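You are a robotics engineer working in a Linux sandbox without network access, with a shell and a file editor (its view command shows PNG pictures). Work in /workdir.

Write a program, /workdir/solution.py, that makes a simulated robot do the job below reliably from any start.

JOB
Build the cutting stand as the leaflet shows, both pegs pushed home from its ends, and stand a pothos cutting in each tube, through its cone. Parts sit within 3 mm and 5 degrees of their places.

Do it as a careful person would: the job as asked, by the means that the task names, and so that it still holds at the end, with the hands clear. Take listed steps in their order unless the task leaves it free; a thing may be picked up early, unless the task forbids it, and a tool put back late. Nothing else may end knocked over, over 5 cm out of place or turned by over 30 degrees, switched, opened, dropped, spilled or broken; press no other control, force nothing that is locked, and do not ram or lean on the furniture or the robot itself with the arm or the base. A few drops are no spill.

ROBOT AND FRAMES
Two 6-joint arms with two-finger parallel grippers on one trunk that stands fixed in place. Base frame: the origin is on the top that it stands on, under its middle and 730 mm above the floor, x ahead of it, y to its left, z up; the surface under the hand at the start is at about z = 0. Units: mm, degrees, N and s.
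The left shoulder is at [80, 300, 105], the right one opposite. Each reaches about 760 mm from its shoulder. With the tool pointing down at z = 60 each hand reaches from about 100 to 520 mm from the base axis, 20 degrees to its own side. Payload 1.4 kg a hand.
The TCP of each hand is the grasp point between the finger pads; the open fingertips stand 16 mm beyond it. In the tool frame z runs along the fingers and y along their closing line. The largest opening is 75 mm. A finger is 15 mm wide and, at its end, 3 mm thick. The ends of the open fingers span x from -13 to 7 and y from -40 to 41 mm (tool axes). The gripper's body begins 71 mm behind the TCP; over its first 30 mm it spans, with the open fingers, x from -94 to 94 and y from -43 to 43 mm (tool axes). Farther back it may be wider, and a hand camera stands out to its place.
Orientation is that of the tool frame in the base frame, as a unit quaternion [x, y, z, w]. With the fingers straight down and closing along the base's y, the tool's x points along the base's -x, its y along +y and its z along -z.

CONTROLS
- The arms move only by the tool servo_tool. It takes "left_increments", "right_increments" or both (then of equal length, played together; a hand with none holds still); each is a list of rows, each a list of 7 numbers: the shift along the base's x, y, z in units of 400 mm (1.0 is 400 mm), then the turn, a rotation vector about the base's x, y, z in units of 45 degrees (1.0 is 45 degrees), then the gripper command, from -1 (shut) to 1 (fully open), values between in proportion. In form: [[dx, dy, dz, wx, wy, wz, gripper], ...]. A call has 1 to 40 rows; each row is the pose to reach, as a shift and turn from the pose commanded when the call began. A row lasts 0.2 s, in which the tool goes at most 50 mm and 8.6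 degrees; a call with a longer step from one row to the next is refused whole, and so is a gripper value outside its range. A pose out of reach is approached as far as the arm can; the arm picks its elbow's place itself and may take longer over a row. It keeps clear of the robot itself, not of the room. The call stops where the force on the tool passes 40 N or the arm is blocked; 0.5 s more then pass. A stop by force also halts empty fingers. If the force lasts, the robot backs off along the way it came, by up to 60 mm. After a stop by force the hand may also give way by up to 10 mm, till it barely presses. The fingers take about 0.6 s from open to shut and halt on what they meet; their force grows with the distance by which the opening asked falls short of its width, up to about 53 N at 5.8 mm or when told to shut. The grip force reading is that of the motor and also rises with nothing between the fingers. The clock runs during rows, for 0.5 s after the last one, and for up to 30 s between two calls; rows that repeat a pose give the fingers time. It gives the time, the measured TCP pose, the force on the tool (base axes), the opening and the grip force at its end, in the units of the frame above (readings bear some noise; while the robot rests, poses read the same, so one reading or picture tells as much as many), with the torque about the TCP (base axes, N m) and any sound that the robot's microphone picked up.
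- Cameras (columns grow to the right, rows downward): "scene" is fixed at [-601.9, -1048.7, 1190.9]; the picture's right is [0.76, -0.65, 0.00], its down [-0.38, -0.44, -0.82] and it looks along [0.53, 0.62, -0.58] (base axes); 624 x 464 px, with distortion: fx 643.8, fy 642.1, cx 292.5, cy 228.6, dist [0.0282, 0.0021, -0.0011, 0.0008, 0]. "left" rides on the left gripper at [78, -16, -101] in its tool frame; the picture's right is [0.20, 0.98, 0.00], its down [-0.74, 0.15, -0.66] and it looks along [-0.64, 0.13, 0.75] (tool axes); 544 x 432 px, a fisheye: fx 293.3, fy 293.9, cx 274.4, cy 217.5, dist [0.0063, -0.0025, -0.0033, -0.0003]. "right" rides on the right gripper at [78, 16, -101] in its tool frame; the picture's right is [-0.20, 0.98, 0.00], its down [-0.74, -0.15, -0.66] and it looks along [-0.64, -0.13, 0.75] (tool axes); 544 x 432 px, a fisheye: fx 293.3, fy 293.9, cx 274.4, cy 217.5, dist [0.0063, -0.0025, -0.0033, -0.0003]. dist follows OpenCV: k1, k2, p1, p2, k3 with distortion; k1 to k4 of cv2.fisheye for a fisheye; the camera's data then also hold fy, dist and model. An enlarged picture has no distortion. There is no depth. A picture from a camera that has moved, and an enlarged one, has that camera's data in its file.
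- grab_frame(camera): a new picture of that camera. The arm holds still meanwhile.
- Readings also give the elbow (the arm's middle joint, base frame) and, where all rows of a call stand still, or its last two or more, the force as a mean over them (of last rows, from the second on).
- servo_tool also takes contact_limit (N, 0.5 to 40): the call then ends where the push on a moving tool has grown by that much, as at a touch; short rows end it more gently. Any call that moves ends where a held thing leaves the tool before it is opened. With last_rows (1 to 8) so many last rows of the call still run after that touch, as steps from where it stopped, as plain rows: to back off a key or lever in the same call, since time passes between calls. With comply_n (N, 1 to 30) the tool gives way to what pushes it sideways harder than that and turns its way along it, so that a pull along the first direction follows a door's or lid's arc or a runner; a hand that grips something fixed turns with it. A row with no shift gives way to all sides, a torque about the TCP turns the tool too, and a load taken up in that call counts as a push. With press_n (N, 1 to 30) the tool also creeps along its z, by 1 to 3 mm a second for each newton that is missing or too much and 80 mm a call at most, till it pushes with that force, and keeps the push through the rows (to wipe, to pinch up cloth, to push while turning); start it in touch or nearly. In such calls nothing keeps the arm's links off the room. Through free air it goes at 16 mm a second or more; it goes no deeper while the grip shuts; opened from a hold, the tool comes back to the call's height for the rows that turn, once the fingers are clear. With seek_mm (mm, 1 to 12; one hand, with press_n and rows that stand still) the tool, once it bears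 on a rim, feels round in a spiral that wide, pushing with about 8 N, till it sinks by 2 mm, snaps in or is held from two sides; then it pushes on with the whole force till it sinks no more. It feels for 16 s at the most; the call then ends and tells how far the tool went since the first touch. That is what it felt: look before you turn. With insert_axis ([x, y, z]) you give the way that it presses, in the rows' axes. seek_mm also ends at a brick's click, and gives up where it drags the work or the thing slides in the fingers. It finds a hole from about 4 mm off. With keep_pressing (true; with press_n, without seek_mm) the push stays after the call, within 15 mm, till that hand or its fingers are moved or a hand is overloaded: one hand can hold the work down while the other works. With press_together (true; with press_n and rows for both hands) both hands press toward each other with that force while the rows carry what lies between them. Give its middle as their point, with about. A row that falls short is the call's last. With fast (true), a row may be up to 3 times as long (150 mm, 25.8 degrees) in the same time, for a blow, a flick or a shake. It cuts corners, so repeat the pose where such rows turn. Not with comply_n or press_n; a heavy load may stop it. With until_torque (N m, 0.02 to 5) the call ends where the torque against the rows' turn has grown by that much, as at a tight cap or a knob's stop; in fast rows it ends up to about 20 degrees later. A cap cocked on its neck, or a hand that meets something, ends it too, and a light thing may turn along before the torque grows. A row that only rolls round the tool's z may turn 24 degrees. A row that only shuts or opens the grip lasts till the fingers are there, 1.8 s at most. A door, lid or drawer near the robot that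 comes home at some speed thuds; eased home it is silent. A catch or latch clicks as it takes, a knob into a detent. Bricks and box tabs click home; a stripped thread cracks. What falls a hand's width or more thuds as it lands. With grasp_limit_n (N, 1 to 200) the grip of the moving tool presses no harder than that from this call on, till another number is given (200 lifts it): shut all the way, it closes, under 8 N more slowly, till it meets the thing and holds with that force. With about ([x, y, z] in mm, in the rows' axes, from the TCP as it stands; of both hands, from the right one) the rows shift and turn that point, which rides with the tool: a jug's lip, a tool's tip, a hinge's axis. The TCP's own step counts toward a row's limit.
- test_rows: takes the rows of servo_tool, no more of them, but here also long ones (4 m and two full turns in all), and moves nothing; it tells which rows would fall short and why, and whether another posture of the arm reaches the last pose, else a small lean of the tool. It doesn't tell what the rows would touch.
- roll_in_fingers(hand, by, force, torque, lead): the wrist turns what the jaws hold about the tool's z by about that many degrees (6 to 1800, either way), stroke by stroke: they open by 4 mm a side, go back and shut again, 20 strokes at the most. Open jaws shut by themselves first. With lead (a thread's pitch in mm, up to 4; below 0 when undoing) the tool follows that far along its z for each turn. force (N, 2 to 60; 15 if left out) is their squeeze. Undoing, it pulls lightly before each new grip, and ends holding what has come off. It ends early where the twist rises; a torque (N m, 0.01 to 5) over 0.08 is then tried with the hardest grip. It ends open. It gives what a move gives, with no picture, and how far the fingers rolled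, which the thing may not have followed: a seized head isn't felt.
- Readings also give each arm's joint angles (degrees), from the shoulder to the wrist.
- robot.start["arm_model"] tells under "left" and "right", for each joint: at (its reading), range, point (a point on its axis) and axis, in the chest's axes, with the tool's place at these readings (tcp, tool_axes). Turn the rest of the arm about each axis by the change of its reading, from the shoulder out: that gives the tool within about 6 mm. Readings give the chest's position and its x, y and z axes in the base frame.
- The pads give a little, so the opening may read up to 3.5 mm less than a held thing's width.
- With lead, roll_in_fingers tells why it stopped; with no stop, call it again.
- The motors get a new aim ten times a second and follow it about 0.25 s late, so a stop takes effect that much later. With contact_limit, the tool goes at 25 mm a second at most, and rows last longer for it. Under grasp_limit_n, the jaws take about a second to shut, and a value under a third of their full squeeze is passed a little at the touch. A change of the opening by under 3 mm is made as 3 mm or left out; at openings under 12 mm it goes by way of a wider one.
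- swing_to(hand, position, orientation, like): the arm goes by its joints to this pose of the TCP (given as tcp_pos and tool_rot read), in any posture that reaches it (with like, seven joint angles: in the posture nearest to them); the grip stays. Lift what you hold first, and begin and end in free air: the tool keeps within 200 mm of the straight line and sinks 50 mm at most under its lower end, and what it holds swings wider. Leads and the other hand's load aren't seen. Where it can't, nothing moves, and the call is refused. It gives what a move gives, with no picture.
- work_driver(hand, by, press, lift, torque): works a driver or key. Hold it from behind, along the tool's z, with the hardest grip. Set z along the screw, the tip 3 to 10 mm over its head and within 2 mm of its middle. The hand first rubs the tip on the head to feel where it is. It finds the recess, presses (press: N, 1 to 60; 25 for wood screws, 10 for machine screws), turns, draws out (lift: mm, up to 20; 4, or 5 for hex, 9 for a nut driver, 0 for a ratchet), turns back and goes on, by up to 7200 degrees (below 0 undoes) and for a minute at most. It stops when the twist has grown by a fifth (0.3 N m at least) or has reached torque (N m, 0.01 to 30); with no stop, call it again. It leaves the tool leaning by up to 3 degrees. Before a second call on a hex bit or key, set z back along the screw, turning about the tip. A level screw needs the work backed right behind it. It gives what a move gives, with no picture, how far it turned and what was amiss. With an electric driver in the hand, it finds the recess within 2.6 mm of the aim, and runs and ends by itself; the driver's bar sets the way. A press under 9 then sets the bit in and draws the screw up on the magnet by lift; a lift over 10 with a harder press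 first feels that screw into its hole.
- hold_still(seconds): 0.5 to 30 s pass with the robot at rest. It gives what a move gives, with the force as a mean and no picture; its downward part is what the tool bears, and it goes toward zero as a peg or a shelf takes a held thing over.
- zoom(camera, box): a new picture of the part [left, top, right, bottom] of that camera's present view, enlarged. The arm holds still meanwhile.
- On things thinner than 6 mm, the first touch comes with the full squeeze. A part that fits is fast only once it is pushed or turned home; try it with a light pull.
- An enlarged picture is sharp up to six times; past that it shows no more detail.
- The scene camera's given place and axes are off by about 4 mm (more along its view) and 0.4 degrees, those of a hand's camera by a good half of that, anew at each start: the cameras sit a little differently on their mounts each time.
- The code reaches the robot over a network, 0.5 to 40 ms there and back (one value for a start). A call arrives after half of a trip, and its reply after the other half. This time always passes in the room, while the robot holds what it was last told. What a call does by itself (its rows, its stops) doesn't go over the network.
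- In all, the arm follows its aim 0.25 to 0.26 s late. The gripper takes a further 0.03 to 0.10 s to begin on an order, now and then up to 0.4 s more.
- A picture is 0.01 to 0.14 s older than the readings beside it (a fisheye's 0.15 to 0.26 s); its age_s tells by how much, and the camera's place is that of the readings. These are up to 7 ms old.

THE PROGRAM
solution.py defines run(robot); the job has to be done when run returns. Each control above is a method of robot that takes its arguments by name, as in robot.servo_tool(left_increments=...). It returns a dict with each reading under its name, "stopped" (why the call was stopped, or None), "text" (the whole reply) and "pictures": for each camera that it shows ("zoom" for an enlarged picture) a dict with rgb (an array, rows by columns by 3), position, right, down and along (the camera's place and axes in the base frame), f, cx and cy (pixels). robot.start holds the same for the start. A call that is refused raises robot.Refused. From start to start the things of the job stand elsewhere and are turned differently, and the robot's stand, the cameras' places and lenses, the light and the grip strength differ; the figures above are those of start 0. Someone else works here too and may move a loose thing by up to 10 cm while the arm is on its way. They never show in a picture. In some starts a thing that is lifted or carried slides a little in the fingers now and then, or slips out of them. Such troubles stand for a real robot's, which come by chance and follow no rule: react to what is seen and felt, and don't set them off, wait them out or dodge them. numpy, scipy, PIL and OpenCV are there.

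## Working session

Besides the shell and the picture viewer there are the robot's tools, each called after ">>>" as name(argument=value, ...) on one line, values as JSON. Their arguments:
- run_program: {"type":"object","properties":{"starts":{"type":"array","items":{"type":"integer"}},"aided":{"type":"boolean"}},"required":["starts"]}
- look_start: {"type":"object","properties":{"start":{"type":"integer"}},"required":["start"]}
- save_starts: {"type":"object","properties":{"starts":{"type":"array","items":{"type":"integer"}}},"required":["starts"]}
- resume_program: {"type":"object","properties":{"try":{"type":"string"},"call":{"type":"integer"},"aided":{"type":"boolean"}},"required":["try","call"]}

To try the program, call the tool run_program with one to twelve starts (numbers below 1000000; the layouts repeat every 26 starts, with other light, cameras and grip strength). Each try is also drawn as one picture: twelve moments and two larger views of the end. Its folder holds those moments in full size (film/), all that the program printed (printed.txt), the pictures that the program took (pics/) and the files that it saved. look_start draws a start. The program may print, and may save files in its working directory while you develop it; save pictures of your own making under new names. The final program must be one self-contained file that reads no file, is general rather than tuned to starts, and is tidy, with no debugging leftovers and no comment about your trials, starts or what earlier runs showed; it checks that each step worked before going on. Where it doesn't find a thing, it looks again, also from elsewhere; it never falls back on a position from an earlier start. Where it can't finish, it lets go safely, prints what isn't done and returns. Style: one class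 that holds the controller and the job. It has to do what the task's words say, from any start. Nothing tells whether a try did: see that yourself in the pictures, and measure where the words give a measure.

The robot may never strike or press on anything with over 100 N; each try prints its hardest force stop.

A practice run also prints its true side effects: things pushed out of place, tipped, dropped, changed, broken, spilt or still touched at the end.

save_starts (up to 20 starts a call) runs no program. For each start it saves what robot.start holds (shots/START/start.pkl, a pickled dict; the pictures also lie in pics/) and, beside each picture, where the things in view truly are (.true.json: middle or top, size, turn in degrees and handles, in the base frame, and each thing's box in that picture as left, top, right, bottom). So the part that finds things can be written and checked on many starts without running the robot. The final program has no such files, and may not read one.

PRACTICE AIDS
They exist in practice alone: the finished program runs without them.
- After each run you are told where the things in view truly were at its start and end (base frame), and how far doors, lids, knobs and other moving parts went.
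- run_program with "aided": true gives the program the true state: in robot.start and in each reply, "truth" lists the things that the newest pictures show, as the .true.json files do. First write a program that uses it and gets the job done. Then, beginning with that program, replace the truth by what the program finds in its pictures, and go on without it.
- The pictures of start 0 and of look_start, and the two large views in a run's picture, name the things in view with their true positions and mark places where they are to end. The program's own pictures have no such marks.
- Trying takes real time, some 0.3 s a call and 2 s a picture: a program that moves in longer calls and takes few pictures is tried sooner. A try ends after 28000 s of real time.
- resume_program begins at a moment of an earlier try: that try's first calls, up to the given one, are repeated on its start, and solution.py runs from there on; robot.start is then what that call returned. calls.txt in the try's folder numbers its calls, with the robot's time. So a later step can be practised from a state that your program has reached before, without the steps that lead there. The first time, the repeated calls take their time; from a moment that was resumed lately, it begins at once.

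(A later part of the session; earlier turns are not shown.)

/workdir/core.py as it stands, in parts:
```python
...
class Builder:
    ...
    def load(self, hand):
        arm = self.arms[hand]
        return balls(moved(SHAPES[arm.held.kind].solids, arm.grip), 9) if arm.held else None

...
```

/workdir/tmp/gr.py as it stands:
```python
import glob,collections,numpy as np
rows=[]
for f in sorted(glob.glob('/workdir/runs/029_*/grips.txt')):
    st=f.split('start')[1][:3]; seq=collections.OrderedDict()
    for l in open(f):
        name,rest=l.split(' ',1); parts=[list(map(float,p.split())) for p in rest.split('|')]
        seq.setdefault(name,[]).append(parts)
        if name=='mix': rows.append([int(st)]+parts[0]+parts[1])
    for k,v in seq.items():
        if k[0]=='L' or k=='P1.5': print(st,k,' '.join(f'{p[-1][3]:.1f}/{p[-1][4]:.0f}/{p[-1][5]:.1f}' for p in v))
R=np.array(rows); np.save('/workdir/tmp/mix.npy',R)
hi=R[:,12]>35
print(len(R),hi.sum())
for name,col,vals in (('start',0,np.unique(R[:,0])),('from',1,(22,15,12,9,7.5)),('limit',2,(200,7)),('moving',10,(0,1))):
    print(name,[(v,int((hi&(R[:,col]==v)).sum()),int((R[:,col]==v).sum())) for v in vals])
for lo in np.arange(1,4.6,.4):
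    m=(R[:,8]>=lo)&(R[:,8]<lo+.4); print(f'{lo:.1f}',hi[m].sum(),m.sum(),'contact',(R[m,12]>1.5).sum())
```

```bash
cd /workdir && ls runs | grep -E "^0(29|3[01])" | tr '\n' ' '; cat runs/029*/printed.txt | cut -c1-150; cd tmp; python3 gr.py; python3 - <<'E'
import numpy as np
R=np.load('mix.npy');np.set_printoptions(precision=1,suppress=True,linewidth=200)
m=(R[:,2]==200)&(R[:,8]>3.0)
X=R[m][:,[0,1,8,10,11,12,13,14]]
print(X[np.argsort(X[:,2])][::2])
E
```

```text
029_start104 029_start108 029_start111 029_start112 029_start113 029_start130 029_start131 029_start134 029_start138 030_start111 031_start111 L5 [160. 462.] [8, 4, 7, 7, 4, 7, 8, 7, 3, 8, 8, 6]
P4 [343. 255.] [5, 4, 3, 4, 4, 4, 3, 3, 4, 4, 5, 3]
mix [359. 612.] 
P8-3.5 [511. 656.] [6, 0, 1, 2, 1, 2, 5, 0, 0, 0, 0, 0]
L3 [334. 287.] [7, 8, 6, 7, 7, 7, 8, 8, 19, 7, 19, 8]
P4 [197. 271.] [6, 8, 57, 5, 1, 0, 1, 0, 1, 1, 0, 2]
mix [390. 128.] 
P1.5 [632. 266.] [18, 14, 13, 13, 13, 13, 14, 13, 14, 13, 14, 14]
L9 [404. 350.] [11, 10, 10, 10, 10, 5, 10, 12, 10, 11, 11, 11]
L3 [293. 403.] [6, 6, 6, 6, 6, 5, 8, 6, 5, 2, 6, 6]
mix [521. 590.] 
Traceback (most recent call last):
  File "solution.py", line 2342, in run
    b.hover(m, t.T @ m.grip); b.find_again(h, t); b.close_in(m, t.T @ m.grip)
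    ~~~~~~~^^^^^^^^^^^^^^^^^
  File "solution.py", line 1927, in hover
    self.go_to(move.hand, shift(*move.take.way) @ T)
    ~~~~~~~~~~^^^^^^^^^^^^^^^^^^^^^^^^^^^^^^^^^^^^^^
  File "solution.py", line 1184, in go_to
    if not (self.park(OTHER[hand]) and self.go(hand, self.reach(hand, T))):
                                       ~~~~~~~^^^^^^^^^^^^^^^^^^^^^^^^^^^
  File "solution.py", line 2241, in g
    r = f(self, *a, **k); m = show(self, r, *a, **k)
  File "solution.py", line 1180, in go
    self.follow(hand, way[0], np.clip(5 * way[1], 45, 190))
    ~~~~~~~~~~~^^^^^^^^^^^^^^^^^^^^^^^^^^^^^^^^^^^^^^^^^^^^
  File "solution.py", line 1174, in follow
    self.command(hand, np.array(aims))
    ~~~~~~~~~~~~^^^^^^^^^^^^^^^^^^^^^^
  File "solution.py", line 1127, in command
    self.take_reply(self.robot.servo_tool(**{hand + '_increments': rows[:count].tolist()}, **options))
                    ~~~~~~~~~~~~~~~~~~~~~^^^^^^^^^^^^^^^^^^^^^^^^^^^^^^^^^^^^^^^^^^^^^^^^^^^^^^^^^^^^
  File "solution.py", line 2198, in f
    try: rep = getattr(s.r, k)(**kw)
               ~~~~~~~~~~~~~~~^^^^^^
Refused: row 1 steps farther than a row can; nothing moved
L5 [176. 563.] [7, 8, 19, 9, 8, 8, 7, 7, 8, 24, 7, 8]
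P8-3.5 [216. 356.] [9, 8, 6, 6, 51, 5, 4, 0, 6, 3, 3, 5]
mix [332. 250.] 
L9 [390. 591.] [10, 10, 11, 10, 6, 7, 10, 10, 6, 7, 11, 6]
L5 [191. 110.] [7, 5, 7, 8, 8, 4, 5, 8, 8, 5, 8, 6]
P4 [326. 289.] [4, 7, 43, 0, 0, 1, 2, 1, 0, 0, 0, 2]
mix [625. 358.] 
P1.5 [639. 235.] [15, 16, 11, 11, 12, 12, 11, 11, 7, 51, 0, 0]
L3 [160. 462.] [7, 4, 6, 3, 6, 2, 6, 18, 7, 2, 6, 19]
P8-3.5 [343. 256.] [5, 7, 5, 7, 8, 4, 5, 6, 49, 3, 1, 1]
mix [358. 612.] 
L9 [510. 656.] [0, 31, 31, 30, 0, 31, 30, 30, 0, 30, 0, 0]
L5 [330. 477.] [7, 0, 0, 0, 0, 0, 0, 0, 0, 0, 0, 0]
L3 [428. 494.] [18, 7, 7, 6, 6, 6, 7, 20, 7, 8, 21, 18]
mix [565. 432.] 
P8-3.5 [678. 508.] [50, 4, 52, 0, 5, 1, 6, 2, 6, 5, 4, 4]
L5 [334. 288.] [9, 7, 4, 8, 7, 7, 8, 9, 10, 9, 10, 9]
P4 [198. 271.] [4, 6, 8, 3, 7, 4, 53, 4, 1, 0, 6, 3]
mix [392. 128.] 
P8-3.5 [631. 264.] [6, 0, 4, 0, 0, 0, 0, 0, 0, 0, 0, 0]
L3 [175. 562.] [7, 6, 7, 7, 7, 7, 7, 7, 7, 7, 7, 7]
P1.5 [214. 356.] [17, 17, 16, 15, 15, 15, 16, 15, 15, 15, 15, 15]
mix [329. 249.] 
L9 [388. 591.] [20, 10, 9, 22, 11, 10, 10, 10, 11, 11, 11, 11]
104 L5 3.8/8/2.9 4.6/4/2.2 3.8/7/2.4 4.2/7/2.4 4.6/4/2.3 4.6/7/2.3 3.8/8/2.8 3.8/7/2.3 4.6/3/2.1 4.2/8/2.2 3.4/8/2.9 3.8/6/2.4
108 L3 3.6/7/2.8 3.6/8/2.5 3.6/6/2.9 3.6/7/2.3 2.9/7/3.0 2.9/7/2.8 2.6/8/2.8 2.9/8/2.6 2.3/19/2.3 2.9/7/2.9 2.3/19/2.3 2.9/8/2.9
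108 P1.5 3.0/18/1.7 2.9/14/1.7 2.9/13/1.8 2.9/13/1.7 2.9/13/1.7 2.9/13/1.8 2.9/14/1.7 2.7/13/1.7 2.7/14/1.7 2.7/13/1.7 2.7/14/1.7 2.7/14/1.7
111 L9 3.7/11/2.4 3.8/10/2.4 3.8/10/2.3 3.8/10/2.3 3.8/10/2.3 4.6/5/2.2 3.8/10/2.4 3.5/12/2.3 3.8/10/2.3 3.5/11/2.3 3.7/11/2.4 3.7/11/2.4
111 L3 3.8/6/2.3 3.8/6/2.4 3.8/6/2.4 3.8/6/2.8 3.8/6/2.3 4.3/5/2.1 3.6/8/2.9 3.5/6/2.4 4.0/5/2.4 4.6/2/2.3 3.6/6/2.3 3.6/6/2.9
112 L5 3.8/7/2.4 4.1/8/2.4 3.5/19/2.3 3.5/9/2.8 3.5/8/2.3 3.8/8/2.4 3.8/7/2.3 3.8/7/2.3 3.8/8/2.4 3.0/24/2.4 3.2/7/3.1 3.2/8/3.1
112 L9 3.5/10/2.3 3.5/10/2.4 3.5/11/2.6 3.5/10/2.5 4.3/6/2.1 4.1/7/2.4 3.2/10/2.4 3.2/10/2.5 4.3/6/2.1 4.1/7/2.4 3.2/11/2.5 4.1/6/2.1
113 L5 3.8/7/2.8 4.2/5/2.4 3.5/7/2.6 3.5/8/2.8 2.9/8/2.4 3.8/4/2.1 3.8/5/2.3 3.5/8/2.2 2.9/8/2.3 3.8/5/2.1 2.9/8/2.7 3.5/6/2.1
113 P1.5 3.2/15/1.5 3.5/16/1.5 3.2/11/2.0 3.2/11/1.8 3.2/12/1.7 3.2/12/1.7 3.2/11/1.7 2.9/11/1.7 2.9/7/1.5 1.3/51/1.4 2.6/0/1.6 0.6/0/1.5
130 L3 3.8/7/2.9 4.3/4/2.1 4.1/6/2.5 4.6/3/2.1 3.8/6/2.8 4.9/2/2.5 4.1/6/2.3 3.5/18/2.4 3.8/7/2.8 4.6/2/2.4 3.8/6/2.3 3.5/19/2.3
130 L9 0.0/0/2.4 0.0/31/2.3 0.0/31/2.2 0.0/30/2.1 0.0/0/2.5 0.0/31/2.1 0.0/30/2.1 0.0/30/2.3 0.0/0/2.3 0.0/30/2.7 0.0/0/2.3 0.0/0/2.3
131 L5 4.0/7/2.3 0.3/0/2.4 0.7/0/2.3 0.0/0/2.4 0.0/0/2.4 0.0/0/2.3 0.0/0/2.3 0.3/0/2.3 1.0/0/2.3 0.0/0/2.4 0.0/0/2.3 0.0/0/2.3
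131 L3 3.3/18/2.3 3.6/7/2.9 3.6/7/2.4 3.6/6/2.8 3.6/6/2.4 4.0/6/2.3 4.0/7/2.3 3.3/20/2.6 3.6/7/2.8 4.0/8/2.3 3.0/21/2.4 3.3/18/2.3
134 L5 3.6/9/2.8 4.0/7/2.3 4.3/4/2.4 3.6/8/2.8 3.6/7/2.3 3.6/7/2.3 3.3/8/2.8 3.3/9/2.3 3.3/10/2.3 3.0/9/2.9 3.0/10/2.8 3.0/9/2.9
138 L3 3.5/7/2.9 3.5/6/2.9 3.8/7/2.3 3.8/7/2.3 3.8/7/2.4 3.8/7/2.3 3.8/7/2.3 3.8/7/2.3 3.8/7/2.4 3.8/7/2.3 3.8/7/2.4 3.8/7/2.4
138 P1.5 3.2/17/2.1 3.5/17/1.6 3.5/16/1.5 3.5/15/1.5 3.5/15/1.6 3.5/15/1.5 3.5/16/1.5 3.5/15/1.6 3.5/15/1.5 3.5/15/1.5 3.5/15/1.6 3.5/15/1.5
138 L9 3.5/20/2.4 3.5/10/2.5 4.0/9/2.1 3.2/22/2.6 3.0/11/3.1 3.0/10/2.3 3.0/10/2.3 3.0/10/2.4 3.0/11/2.3 3.0/11/2.3 3.0/11/2.3 3.0/11/2.6
810 108
start [(np.float64(104.0), 21, 90), (np.float64(108.0), 11, 90), (np.float64(111.0), 21, 90), (np.float64(112.0), 10, 90), (np.float64(113.0), 5, 90), (np.float64(130.0), 18, 90), (np.float64(131.0), 4, 90), (np.float64(134.0), 11, 90), (np.float64(138.0), 7, 90)]
from [(22, 21, 162), (15, 18, 160), (12, 29, 166), (9, 16, 172), (7.5, 24, 150)]
limit [(200, 93, 558), (7, 15, 252)]
moving [(0, 71, 541), (1, 37, 269)]
1.0 49 77 contact 71
1.4 18 79 contact 50
1.8 11 82 contact 38
2.2 12 114 contact 50
2.6 13 89 contact 34
3.0 3 88 contact 24
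3.4 0 82 contact 13
3.8 2 103 contact 16
4.2 0 82 contact 5
[[104.   12.    3.1   1.    3.    2.1   1.6   0. ]
 [104.    7.5   3.1   0.    3.    2.    1.5   0. ]
 [108.    7.5   3.1   1.    4.    0.1   1.7   0. ]
 [113.   12.    3.1   1.    2.9   0.1   1.3   0. ]
 [134.   12.    3.1   0.    4.    0.1   1.5   0. ]
 [131.    7.5   3.1   0.    3.6   0.4   1.8   0. ]
 [130.   22.    3.1   0.    2.7   3.1   1.5   0. ]
 [113.   12.    3.2   0.    3.8   0.    1.5   0. ]
 [134.   15.    3.2   0.    3.3   0.    1.5   0. ]
 [138.    7.5   3.2   1.    3.5   0.6   1.8   0. ]
 [138.   22.    3.2   0.    2.8   0.1   1.5   0. ]
 [138.    7.5   3.2   1.    2.8   0.    1.5   0. ]
 [104.   12.    3.2   0.    3.    4.1   1.6   0. ]
 [131.   12.    3.2   0.    2.6   0.    1.5   0. ]
 [111.    7.5   3.2   1.    3.6   3.    1.4   0. ]
 [104.   22.    3.3   1.    3.    1.9   1.6   0. ]
 [131.   22.    3.3   0.    4.    0.    1.5   0. ]
 [130.    7.5   3.3   0.    4.1   0.1   1.8   0. ]
 [131.    9.    3.3   0.    3.    0.2   1.9   0. ]
 [131.    9.    3.3   0.    3.    0.1   1.6   0. ]
 [138.    9.    3.3   0.    3.5   0.9   1.6   0. ]
 [134.   22.    3.4   1.    4.    0.1   1.5   0. ]
 [134.    9.    3.4   0.    4.    0.    1.5   0. ]
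 [138.   15.    3.4   1.    4.    0.1   1.5   0. ]
 [108.    9.    3.4   0.    3.9   0.    1.5   0. ]
 [130.   12.    3.4   0.    3.    1.1   1.5   0. ]
 [112.   22.    3.4   1.    2.7   1.1   1.5   0. ]
 [112.    9.    3.4   0.    3.5   0.1   1.8   0. ]
 [104.   12.    3.4   0.    3.4   0.3   2.    0. ]
 [131.   15.    3.5   0.    4.    0.1   1.7   0. ]
 [104.   22.    3.5   0.    4.2   0.2   1.6   0. ]
 [138.   22.    3.5   0.    3.8   5.    1.8   0. ]
 [112.   15.    3.6   0.    3.5   4.    1.5   0. ]
 [113.   12.    3.6   0.    4.2   0.1   1.7   0. ]
 [112.   22.    3.6   1.    4.6   0.    1.5   0. ]
 [138.    9.    3.6   0.    3.5   0.1   1.5   0. ]
 [130.    9.    3.6   1.    4.3   0.1   1.7   0. ]
 [131.   22.    3.6   0.    4.    0.    1.5   0. ]
 [131.   15.    3.6   0.    4.    0.2   1.3   0. ]
 [134.    7.5   3.6   0.    4.    0.1   1.7   0. ]
 [138.    7.5   3.6   0.    4.5   0.1   1.3   0. ]
 [138.   15.    3.7   0.    2.8   0.    1.5   0. ]
 [134.    9.    3.7   0.    4.    0.1   1.5   0. ]
 [104.    9.    3.7   0.    3.4   0.7   1.6   0. ]
 [113.    7.5   3.7   0.    3.8   0.1   1.7   0. ]
 [130.   22.    3.7   0.    4.1   0.2   1.5   0. ]
 [104.    9.    3.7   1.    4.2   0.    1.6   0. ]
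 [112.    9.    3.7   0.    4.1   0.8   2.    0. ]
 [108.   12.    3.8   0.    4.2   0.1   1.3   0. ]
 [111.    9.    3.8   0.    4.    0.    1.6   0. ]
 [131.    9.    3.8   0.    3.3   0.    1.5   0. ]
 [131.   15.    3.8   1.    4.    0.    1.5   0. ]
 [131.    7.5   3.8   0.    4.    0.1   1.3   0. ]
 [134.   15.    3.8   1.    4.    0.1   1.3   0. ]
 [130.    7.5   3.8   0.    4.3   0.    1.3   0. ]
 [134.   15.    3.8   1.    4.    0.1   1.3   0. ]
 [104.    7.5   3.8   0.    4.2   0.2   1.3   0. ]
 [104.    7.5   3.8   0.    4.6   0.    1.6   0. ]
 [112.   15.    3.8   1.    4.1   0.1   1.5   0. ]
 [113.   15.    3.9   1.    3.8   0.    1.5   0. ]
 [130.    9.    3.9   1.    3.   49.    1.3   1. ]
 [108.   12.    3.9   0.    4.2   0.    1.3   0. ]
 [111.    9.    3.9   1.    3.7   2.2   1.7   0. ]
 [111.   12.    3.9   0.    4.3   0.1   1.3   0. ]
 [134.    9.    3.9   0.    4.3   0.1   1.7   0. ]
 [138.   22.    3.9   0.    3.2   0.    1.5   0. ]
 [113.   12.    3.9   0.    3.8   0.2   1.7   0. ]
 [131.   22.    3.9   0.    4.    0.1   1.5   0. ]
 [112.   12.    3.9   1.    4.1   0.    1.6   0. ]
 [112.   12.    3.9   0.    3.8   0.    1.6   0. ]
 [134.    7.5   4.    0.    4.    0.1   1.8   0. ]
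 [131.    7.5   4.    1.    4.    0.1   1.8   0. ]
 [111.    7.5   4.    0.    3.6   1.3   1.7   0. ]
 [104.   12.    4.    0.    4.9   0.1   1.6   0. ]
 [112.    9.    4.    1.    3.8   0.1   1.7   0. ]
 [112.   22.    4.    0.    2.7  50.9   1.8   0. ]
 [108.   15.    4.    0.    4.8   0.1   1.6   0. ]
 [130.    7.5   4.1   1.    3.5   0.    1.3   0. ]
 [134.   22.    4.1   1.    4.    0.    1.5   0. ]
 [138.   12.    4.1   0.    5.    0.1   1.6   0. ]
 [108.    9.    4.1   0.    3.2   0.1   1.5   0. ]
 [112.   12.    4.1   0.    5.1   0.1   1.6   0. ]
 [111.    7.5   4.1   0.    3.5   0.    1.3   0. ]
 [108.   12.    4.1   0.    3.4   0.1   1.5   0. ]
 [108.    9.    4.1   1.    4.5   0.2   1.7   0. ]
 [111.   22.    4.1   1.    4.3   0.1   1.7   0. ]
 [111.   12.    4.2   0.    3.8   0.9   1.4   0. ]
 [131.    9.    4.2   0.    4.    0.    1.3   0. ]
 [138.   12.    4.2   0.    4.    0.1   1.3   0. ]
 [131.   12.    4.2   0.    4.    0.    1.6   0. ]
 [134.   12.    4.2   0.    4.    0.    1.5   0. ]
 [108.   12.    4.2   0.    4.8   0.2   1.3   0. ]
 [111.    7.5   4.3   0.    3.8   0.1   1.4   0. ]
 [130.   22.    4.3   0.    4.6   0.2   1.5   0. ]
 [112.   12.    4.3   1.    4.6   0.2   1.6   0. ]
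 [138.   15.    4.3   0.    3.5   0.    1.5   0. ]
 [138.    7.5   4.3   0.    4.5   0.1   1.9   0. ]
 [138.   12.    4.3   0.    5.    0.    1.5   0. ]
 [104.    7.5   4.4   0.    4.2   0.1   1.4   0. ]
 [104.    9.    4.4   0.    3.8   0.1   1.5   0. ]
 [134.    9.    4.4   1.    4.    0.    1.5   0. ]
 [131.   22.    4.4   1.    3.6   0.    1.6   0. ]
 [134.   12.    4.4   0.    4.3   0.2   1.3   0. ]
 [113.   15.    4.4   0.    3.8   0.    1.5   0. ]
 [108.    7.5   4.4   0.    4.4   0.1   1.7   0. ]
 [112.   22.    4.4   0.    4.1   0.    1.5   0. ]
 [131.   15.    4.4   1.    4.    0.    1.3   0. ]
 [113.    7.5   4.5   0.    5.1   0.2   1.3   0. ]
 [108.    9.    4.5   0.    4.3   0.1   1.3   0. ]
 [104.   12.    4.5   0.    4.2   0.1   1.5   0. ]
 [111.    9.    4.5   1.    4.6   1.6   1.8   0. ]
 [111.    7.5   4.5   1.    5.4   0.1   1.8   0. ]
 [130.   22.    4.5   0.    3.5   0.1   1.5   0. ]
 [134.    9.    4.5   0.    4.    0.1   1.3   0. ]
 [130.    7.5   4.6   0.    4.6   0.1   1.3   0. ]
 [113.   22.    4.6   0.    3.8   0.1   1.6   0. ]
 [131.    9.    4.6   0.    4.    0.1   1.5   0. ]]
```

```bash
cd /workdir && for s in 226 233 229; do grep -E "===|CHECKPOINT" runs/036_start$s/log.txt | tail -32 | grep -E "take|TROUBLE|find_lost" | cut -c1-200 | uniq | head -14; grep CHECKPOINT runs/036_start$s/log.txt | tail -1; done; cat tmp/why.py
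```

```text
[901 2369s] === take cone10 (630.2,-566.9,-2.0 yaw 0.0 tilt 0.5) right[1] cost 7.9 seat 36 tcp [-10.   0.  35.] lean 46 a [-30.  58.  49.  32. -21. -22.]
[932 2454s] === take cutting23 (124.6,-76.9,6.7 yaw 168.1 tilt 91.4) right[0] cost 6.1 seat 108 tcp [-10.   9. 142.] lean 90 a [75. 37. 80. 64. -0. -2.]
[995 2643s] find_lost === cutting23 SEATED host board (376.2,-373.4,18.1 yaw 65.9 tilt 3.5)
[1010 2673s] === take cutting21 (582.6,40.0,2.7 yaw 115.1 tilt 84.9) left[0] cost 5.9 seat 36 tcp [ -5.  13. 142.] lean 90 a [ -3.  52.  80.  -7.  28. -66.]
[1026 2701s] === TROUBLE the fingers missed the cutting ['take', 'take']
[1040 2718s] find_lost === cutting21 loose host None (571.6,50.9,2.7 yaw 133.3 tilt 90.0)
[1053 2737s] === take cutting20 (141.9,173.5,7.0 yaw 108.8 tilt 91.5) left[0] cost 4.7 seat -108 tcp [ -9.  10. 142.] lean 90 a [-15.   6. 124.  52.   1. -32.]
[1106 2879s] find_lost === cutting20 SEATED host board (392.2,-147.8,17.3 yaw -26.8 tilt 3.7)
[1107 2883s] === take cutting22 (553.1,54.8,2.7 yaw 155.7 tilt 85.4) left[1] cost 10.9 seat -36 tcp [-13.   6. 151.] lean 105 a [ -14.   41.   71.   59.  -23. -105.]
[1126 2917s] === TROUBLE the fingers missed the cutting ['take', 'take']
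[1140 2936s] find_lost === cutting22 loose host None (538.3,51.7,2.7 yaw 173.4 tilt 90.0)
[1141 2951s] === TROUBLE no cutting can be brought to its seat []
[1142 2972s] === TROUBLE no cutting can be brought to its seat []
[1143 2999s] === TROUBLE no cutting can be brought to its seat []
[1144 3013s] CHECKPOINT cutting call 1144 226_2802.9
[729 1903s] === take cutting21 (393.6,220.0,3.0 yaw 160.1 tilt 84.7) left[0] cost 3.4 seat 108 tcp [ -4.   0. 142.] lean 90 a [  16.    5.  124.   53.   -5. -101.]
[778 2044s] find_lost === cutting21 SEATED host board (437.2,-97.6,18.0 yaw -43.8 tilt 1.0)
[792 2069s] === take cutting20 (639.3,257.1,3.0 yaw 140.4 tilt 82.9) left[0] cost 4.4 seat 36 tcp [ -4.   1. 142.] lean 90 a [ 12.  56.  47.  63.  -7. -91.]
[810 2101s] === TROUBLE the fingers missed the cutting ['take', 'take']
[824 2122s] find_lost === cutting20 loose host None (623.0,251.7,2.7 yaw -174.5 tilt 89.5)
[837 2141s] === take cutting22 (380.1,547.8,4.8 yaw -131.8 tilt 84.5) left[0] cost 5.7 seat -36 tcp [ -5.   3. 145.] lean 60 a [ 24.  -9. 144.  19. -27.  12.]
[861 2179s] === TROUBLE the fingers missed the cutting ['take', 'take']
[875 2200s] find_lost === cutting22 loose host None (383.5,545.4,8.4 yaw -64.8 tilt 91.8)
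[888 2216s] === take cutting23 (343.5,646.1,5.9 yaw 33.9 tilt 91.0) left[0] cost 6.6 seat -108 tcp [-11.   8. 142.] lean 90 a [26. 39. 78. 64. -1. 83.]
[941 2358s] find_lost === cutting23 SEATED host board (415.3,110.3,19.8 yaw 14.1 tilt 4.9)
[942 2361s] === take cutting22 (383.5,545.4,8.4 yaw -64.8 tilt 91.8) left[0] cost 7.4 seat -36 tcp [-11.  10. 151.] lean 60 a [ 50. -13. 144.  21.  13.  23.]
[999 2514s] find_lost === cutting22 SEATED host board (413.5,31.8,17.1 yaw 63.4 tilt 3.6)
[1000 2527s] === TROUBLE no cutting can be brought to its seat []
[1001 2541s] === TROUBLE no cutting can be brought to its seat []
[1003 2563s] CHECKPOINT cutting call 1003 233_2453.0
[832 1969s] === take cutting21 (697.3,140.5,2.7 yaw 165.0 tilt 85.1) left[0] cost 6.0 seat 108 tcp [ -9.   7. 142.] lean 90 a [  -1.   52.   59.   41.  -12. -100.]
[847 1995s] === TROUBLE the fingers missed the cutting ['take', 'take']
[861 2013s] find_lost === cutting21 loose host None (682.7,140.2,2.7 yaw -174.8 tilt 89.4)
[886 2049s] === take cutting19 (569.7,594.0,2.7 yaw -99.9 tilt 84.8) left[0] cost 6.2 seat -108 tcp [ -5.   1. 143.] lean 75 a [32. 44. 68. 59.  1. 11.]
[937 2188s] find_lost === cutting19 SEATED host board (447.6,41.4,18.8 yaw 38.0 tilt 3.0)
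[951 2209s] === take cutting20 (310.8,337.5,4.8 yaw -166.4 tilt 90.7) left[0] cost 5.8 seat 36 tcp [-10.   9. 142.] lean 90 a [ 46.  13. 116.  52.  -0. -57.]
[1007 2361s] find_lost === cutting20 SEATED host board (435.1,-112.0,17.6 yaw 38.7 tilt 5.2)
[1008 2368s] === take cutting22 (446.9,397.7,3.0 yaw -79.1 tilt 88.3) left[0] cost 9.6 RELAY (300.1,497.5,5.0 yaw 21.9 tilt 87.0) tcp [ 10.   5. 142.] lean 90 a [ 16.  14. 115.  53.  -1.   9.]
[1014 2382s] === TROUBLE the cutting is not where it was ['take', 'take']
[1066 2457s] find_lost === cutting22 loose host None (280.0,188.5,94.4 yaw 179.3 tilt 125.0)
[1067 2459s] === take cutting22 (280.0,188.5,94.4 yaw 179.3 tilt 125.0) left[0] cost 8.1 seat -36 tcp [  3.  13. 130.] lean 90 a [ 36.   4. 139.  46.  36. -55.]
[1128 2630s] find_lost === cutting22 SEATED host board (444.2,-27.6,19.5 yaw 68.0 tilt 3.4)
[1129 2647s] === TROUBLE no cutting can be brought to its seat []
[1130 2672s] === TROUBLE no cutting can be brought to its seat []
[1131 2680s] CHECKPOINT cutting call 1131 229_2654.9
from pl import *
from collections import Counter
def why(b,t,part,T=None,turns=None,hands=SIDE,rise=(0,)):
    T=t.T if T is None else T;turns=part.symmetry if turns is None else turns
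    g,k=grid(np.arange(len(part.grips)),np.arange(len(turns))).T
    for h in hands:
      for r in rise:
        P=shift(z=r)@T@turns[k]@part.grips[g];a=b.solve(h,P);s=b.slack(h,a)
        f=hand_balls(h,part.opening);low=apply(P,f[:,:3])[...,2].min(1)
        i=np.flatnonzero((s>1.5)&(low>-.3))
        if not len(i): print('  ',h,r,'no reach; best slack',s[low>-.3].max().round(1) if (low>-.3).any() else None, a[np.argmax(np.where(low>-.3,s,-999))].round(),'reachable but low',low[s>1.5].max().round(1) if (s>1.5).any() else None);continue
        groups=[(f'{o.kind}{o.serial}',b.solids([o])) for o in b.things if o is not t]+[('room',b.room),('arm',moved(b.arm_solids(OTHER[h],a=parked(OTHER[h])),np.eye(4),8))]
        i=i[::len(i)//300+1]
        G=np.array([b.clearance(h,a[i],S,part.opening,floor=-50,far=20) for _,S in groups]);fl=b.clearance(h,a[i],[],part.opening,far=20);sf=b.clearance(h,a[i],[],part.opening,floor=-50,far=20)
        G=np.vstack([sf,G,fl+2]);names=['self']+[n for n,_ in groups]+['floor']
        o=np.argsort(-G.min(0))[:3]
        print('  ',h,r,len(i),'reach; ok',(G.min(0)>3).sum(),[(names[G[:,j].argmin()],round(G[:,j].min(),1),'lean',round(np.degrees(np.arccos(-part.grips[g[i[j]]][2,2]))),'at',part.grips[g[i[j]]][:3,3].round().tolist()) for j in o])
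def case(n,serial,strip=(),rise=(0,)):
    b=state(n);t=[t for t in b.things if t.serial==serial][0]
    b.things=[o for o in b.things if o is t or o.kind not in strip]
    print(n,t.kind,serial,t.T[:3,3].round(),'z',t.T[:3,2].round(2),'yaw',yaw_of(t.T).round(),'lying_on',[o.serial for o in b.lying_on(t)])
    for p in GRIPS[t.kind]: why(b,t,p,turns=turn('z', [(np.degrees(np.arctan2(t.T[2, 1], t.T[2, 0])) + 7.5) % 15 - 7.5]) if t.kind=='cutting' else None,rise=rise,hands=SIDE)
    return b,t
if __name__=='__main__':
    S=('tube','cone','peg','rail','upright','plate')
    for n,s in ((2,21),(2,23),(4,21),(8,21),(20,21),(20,22),(22,20),(22,21),(22,23),(23,21),(24,21),(24,22),(6,15)): case(n,s,S)
    for n,s in ((3,10),(13,14),(16,11),(15,7),(18,10),(0,15)): case(n,s)
```

```bash
cd /workdir; ls; wc -l core.py
```

```text
__pycache__
core.py
dev.py
dev_b.py
dev_c.py
dev_collect.py
dev_d.py
dev_p.py
dev_probe.py
dev_s.py
dev_x.py
lg.sh
lib.py
mk.sh
pics
runs
sheet.py
shots
solution.py
start0
state
tmp
vis.py
2302 core.py
```

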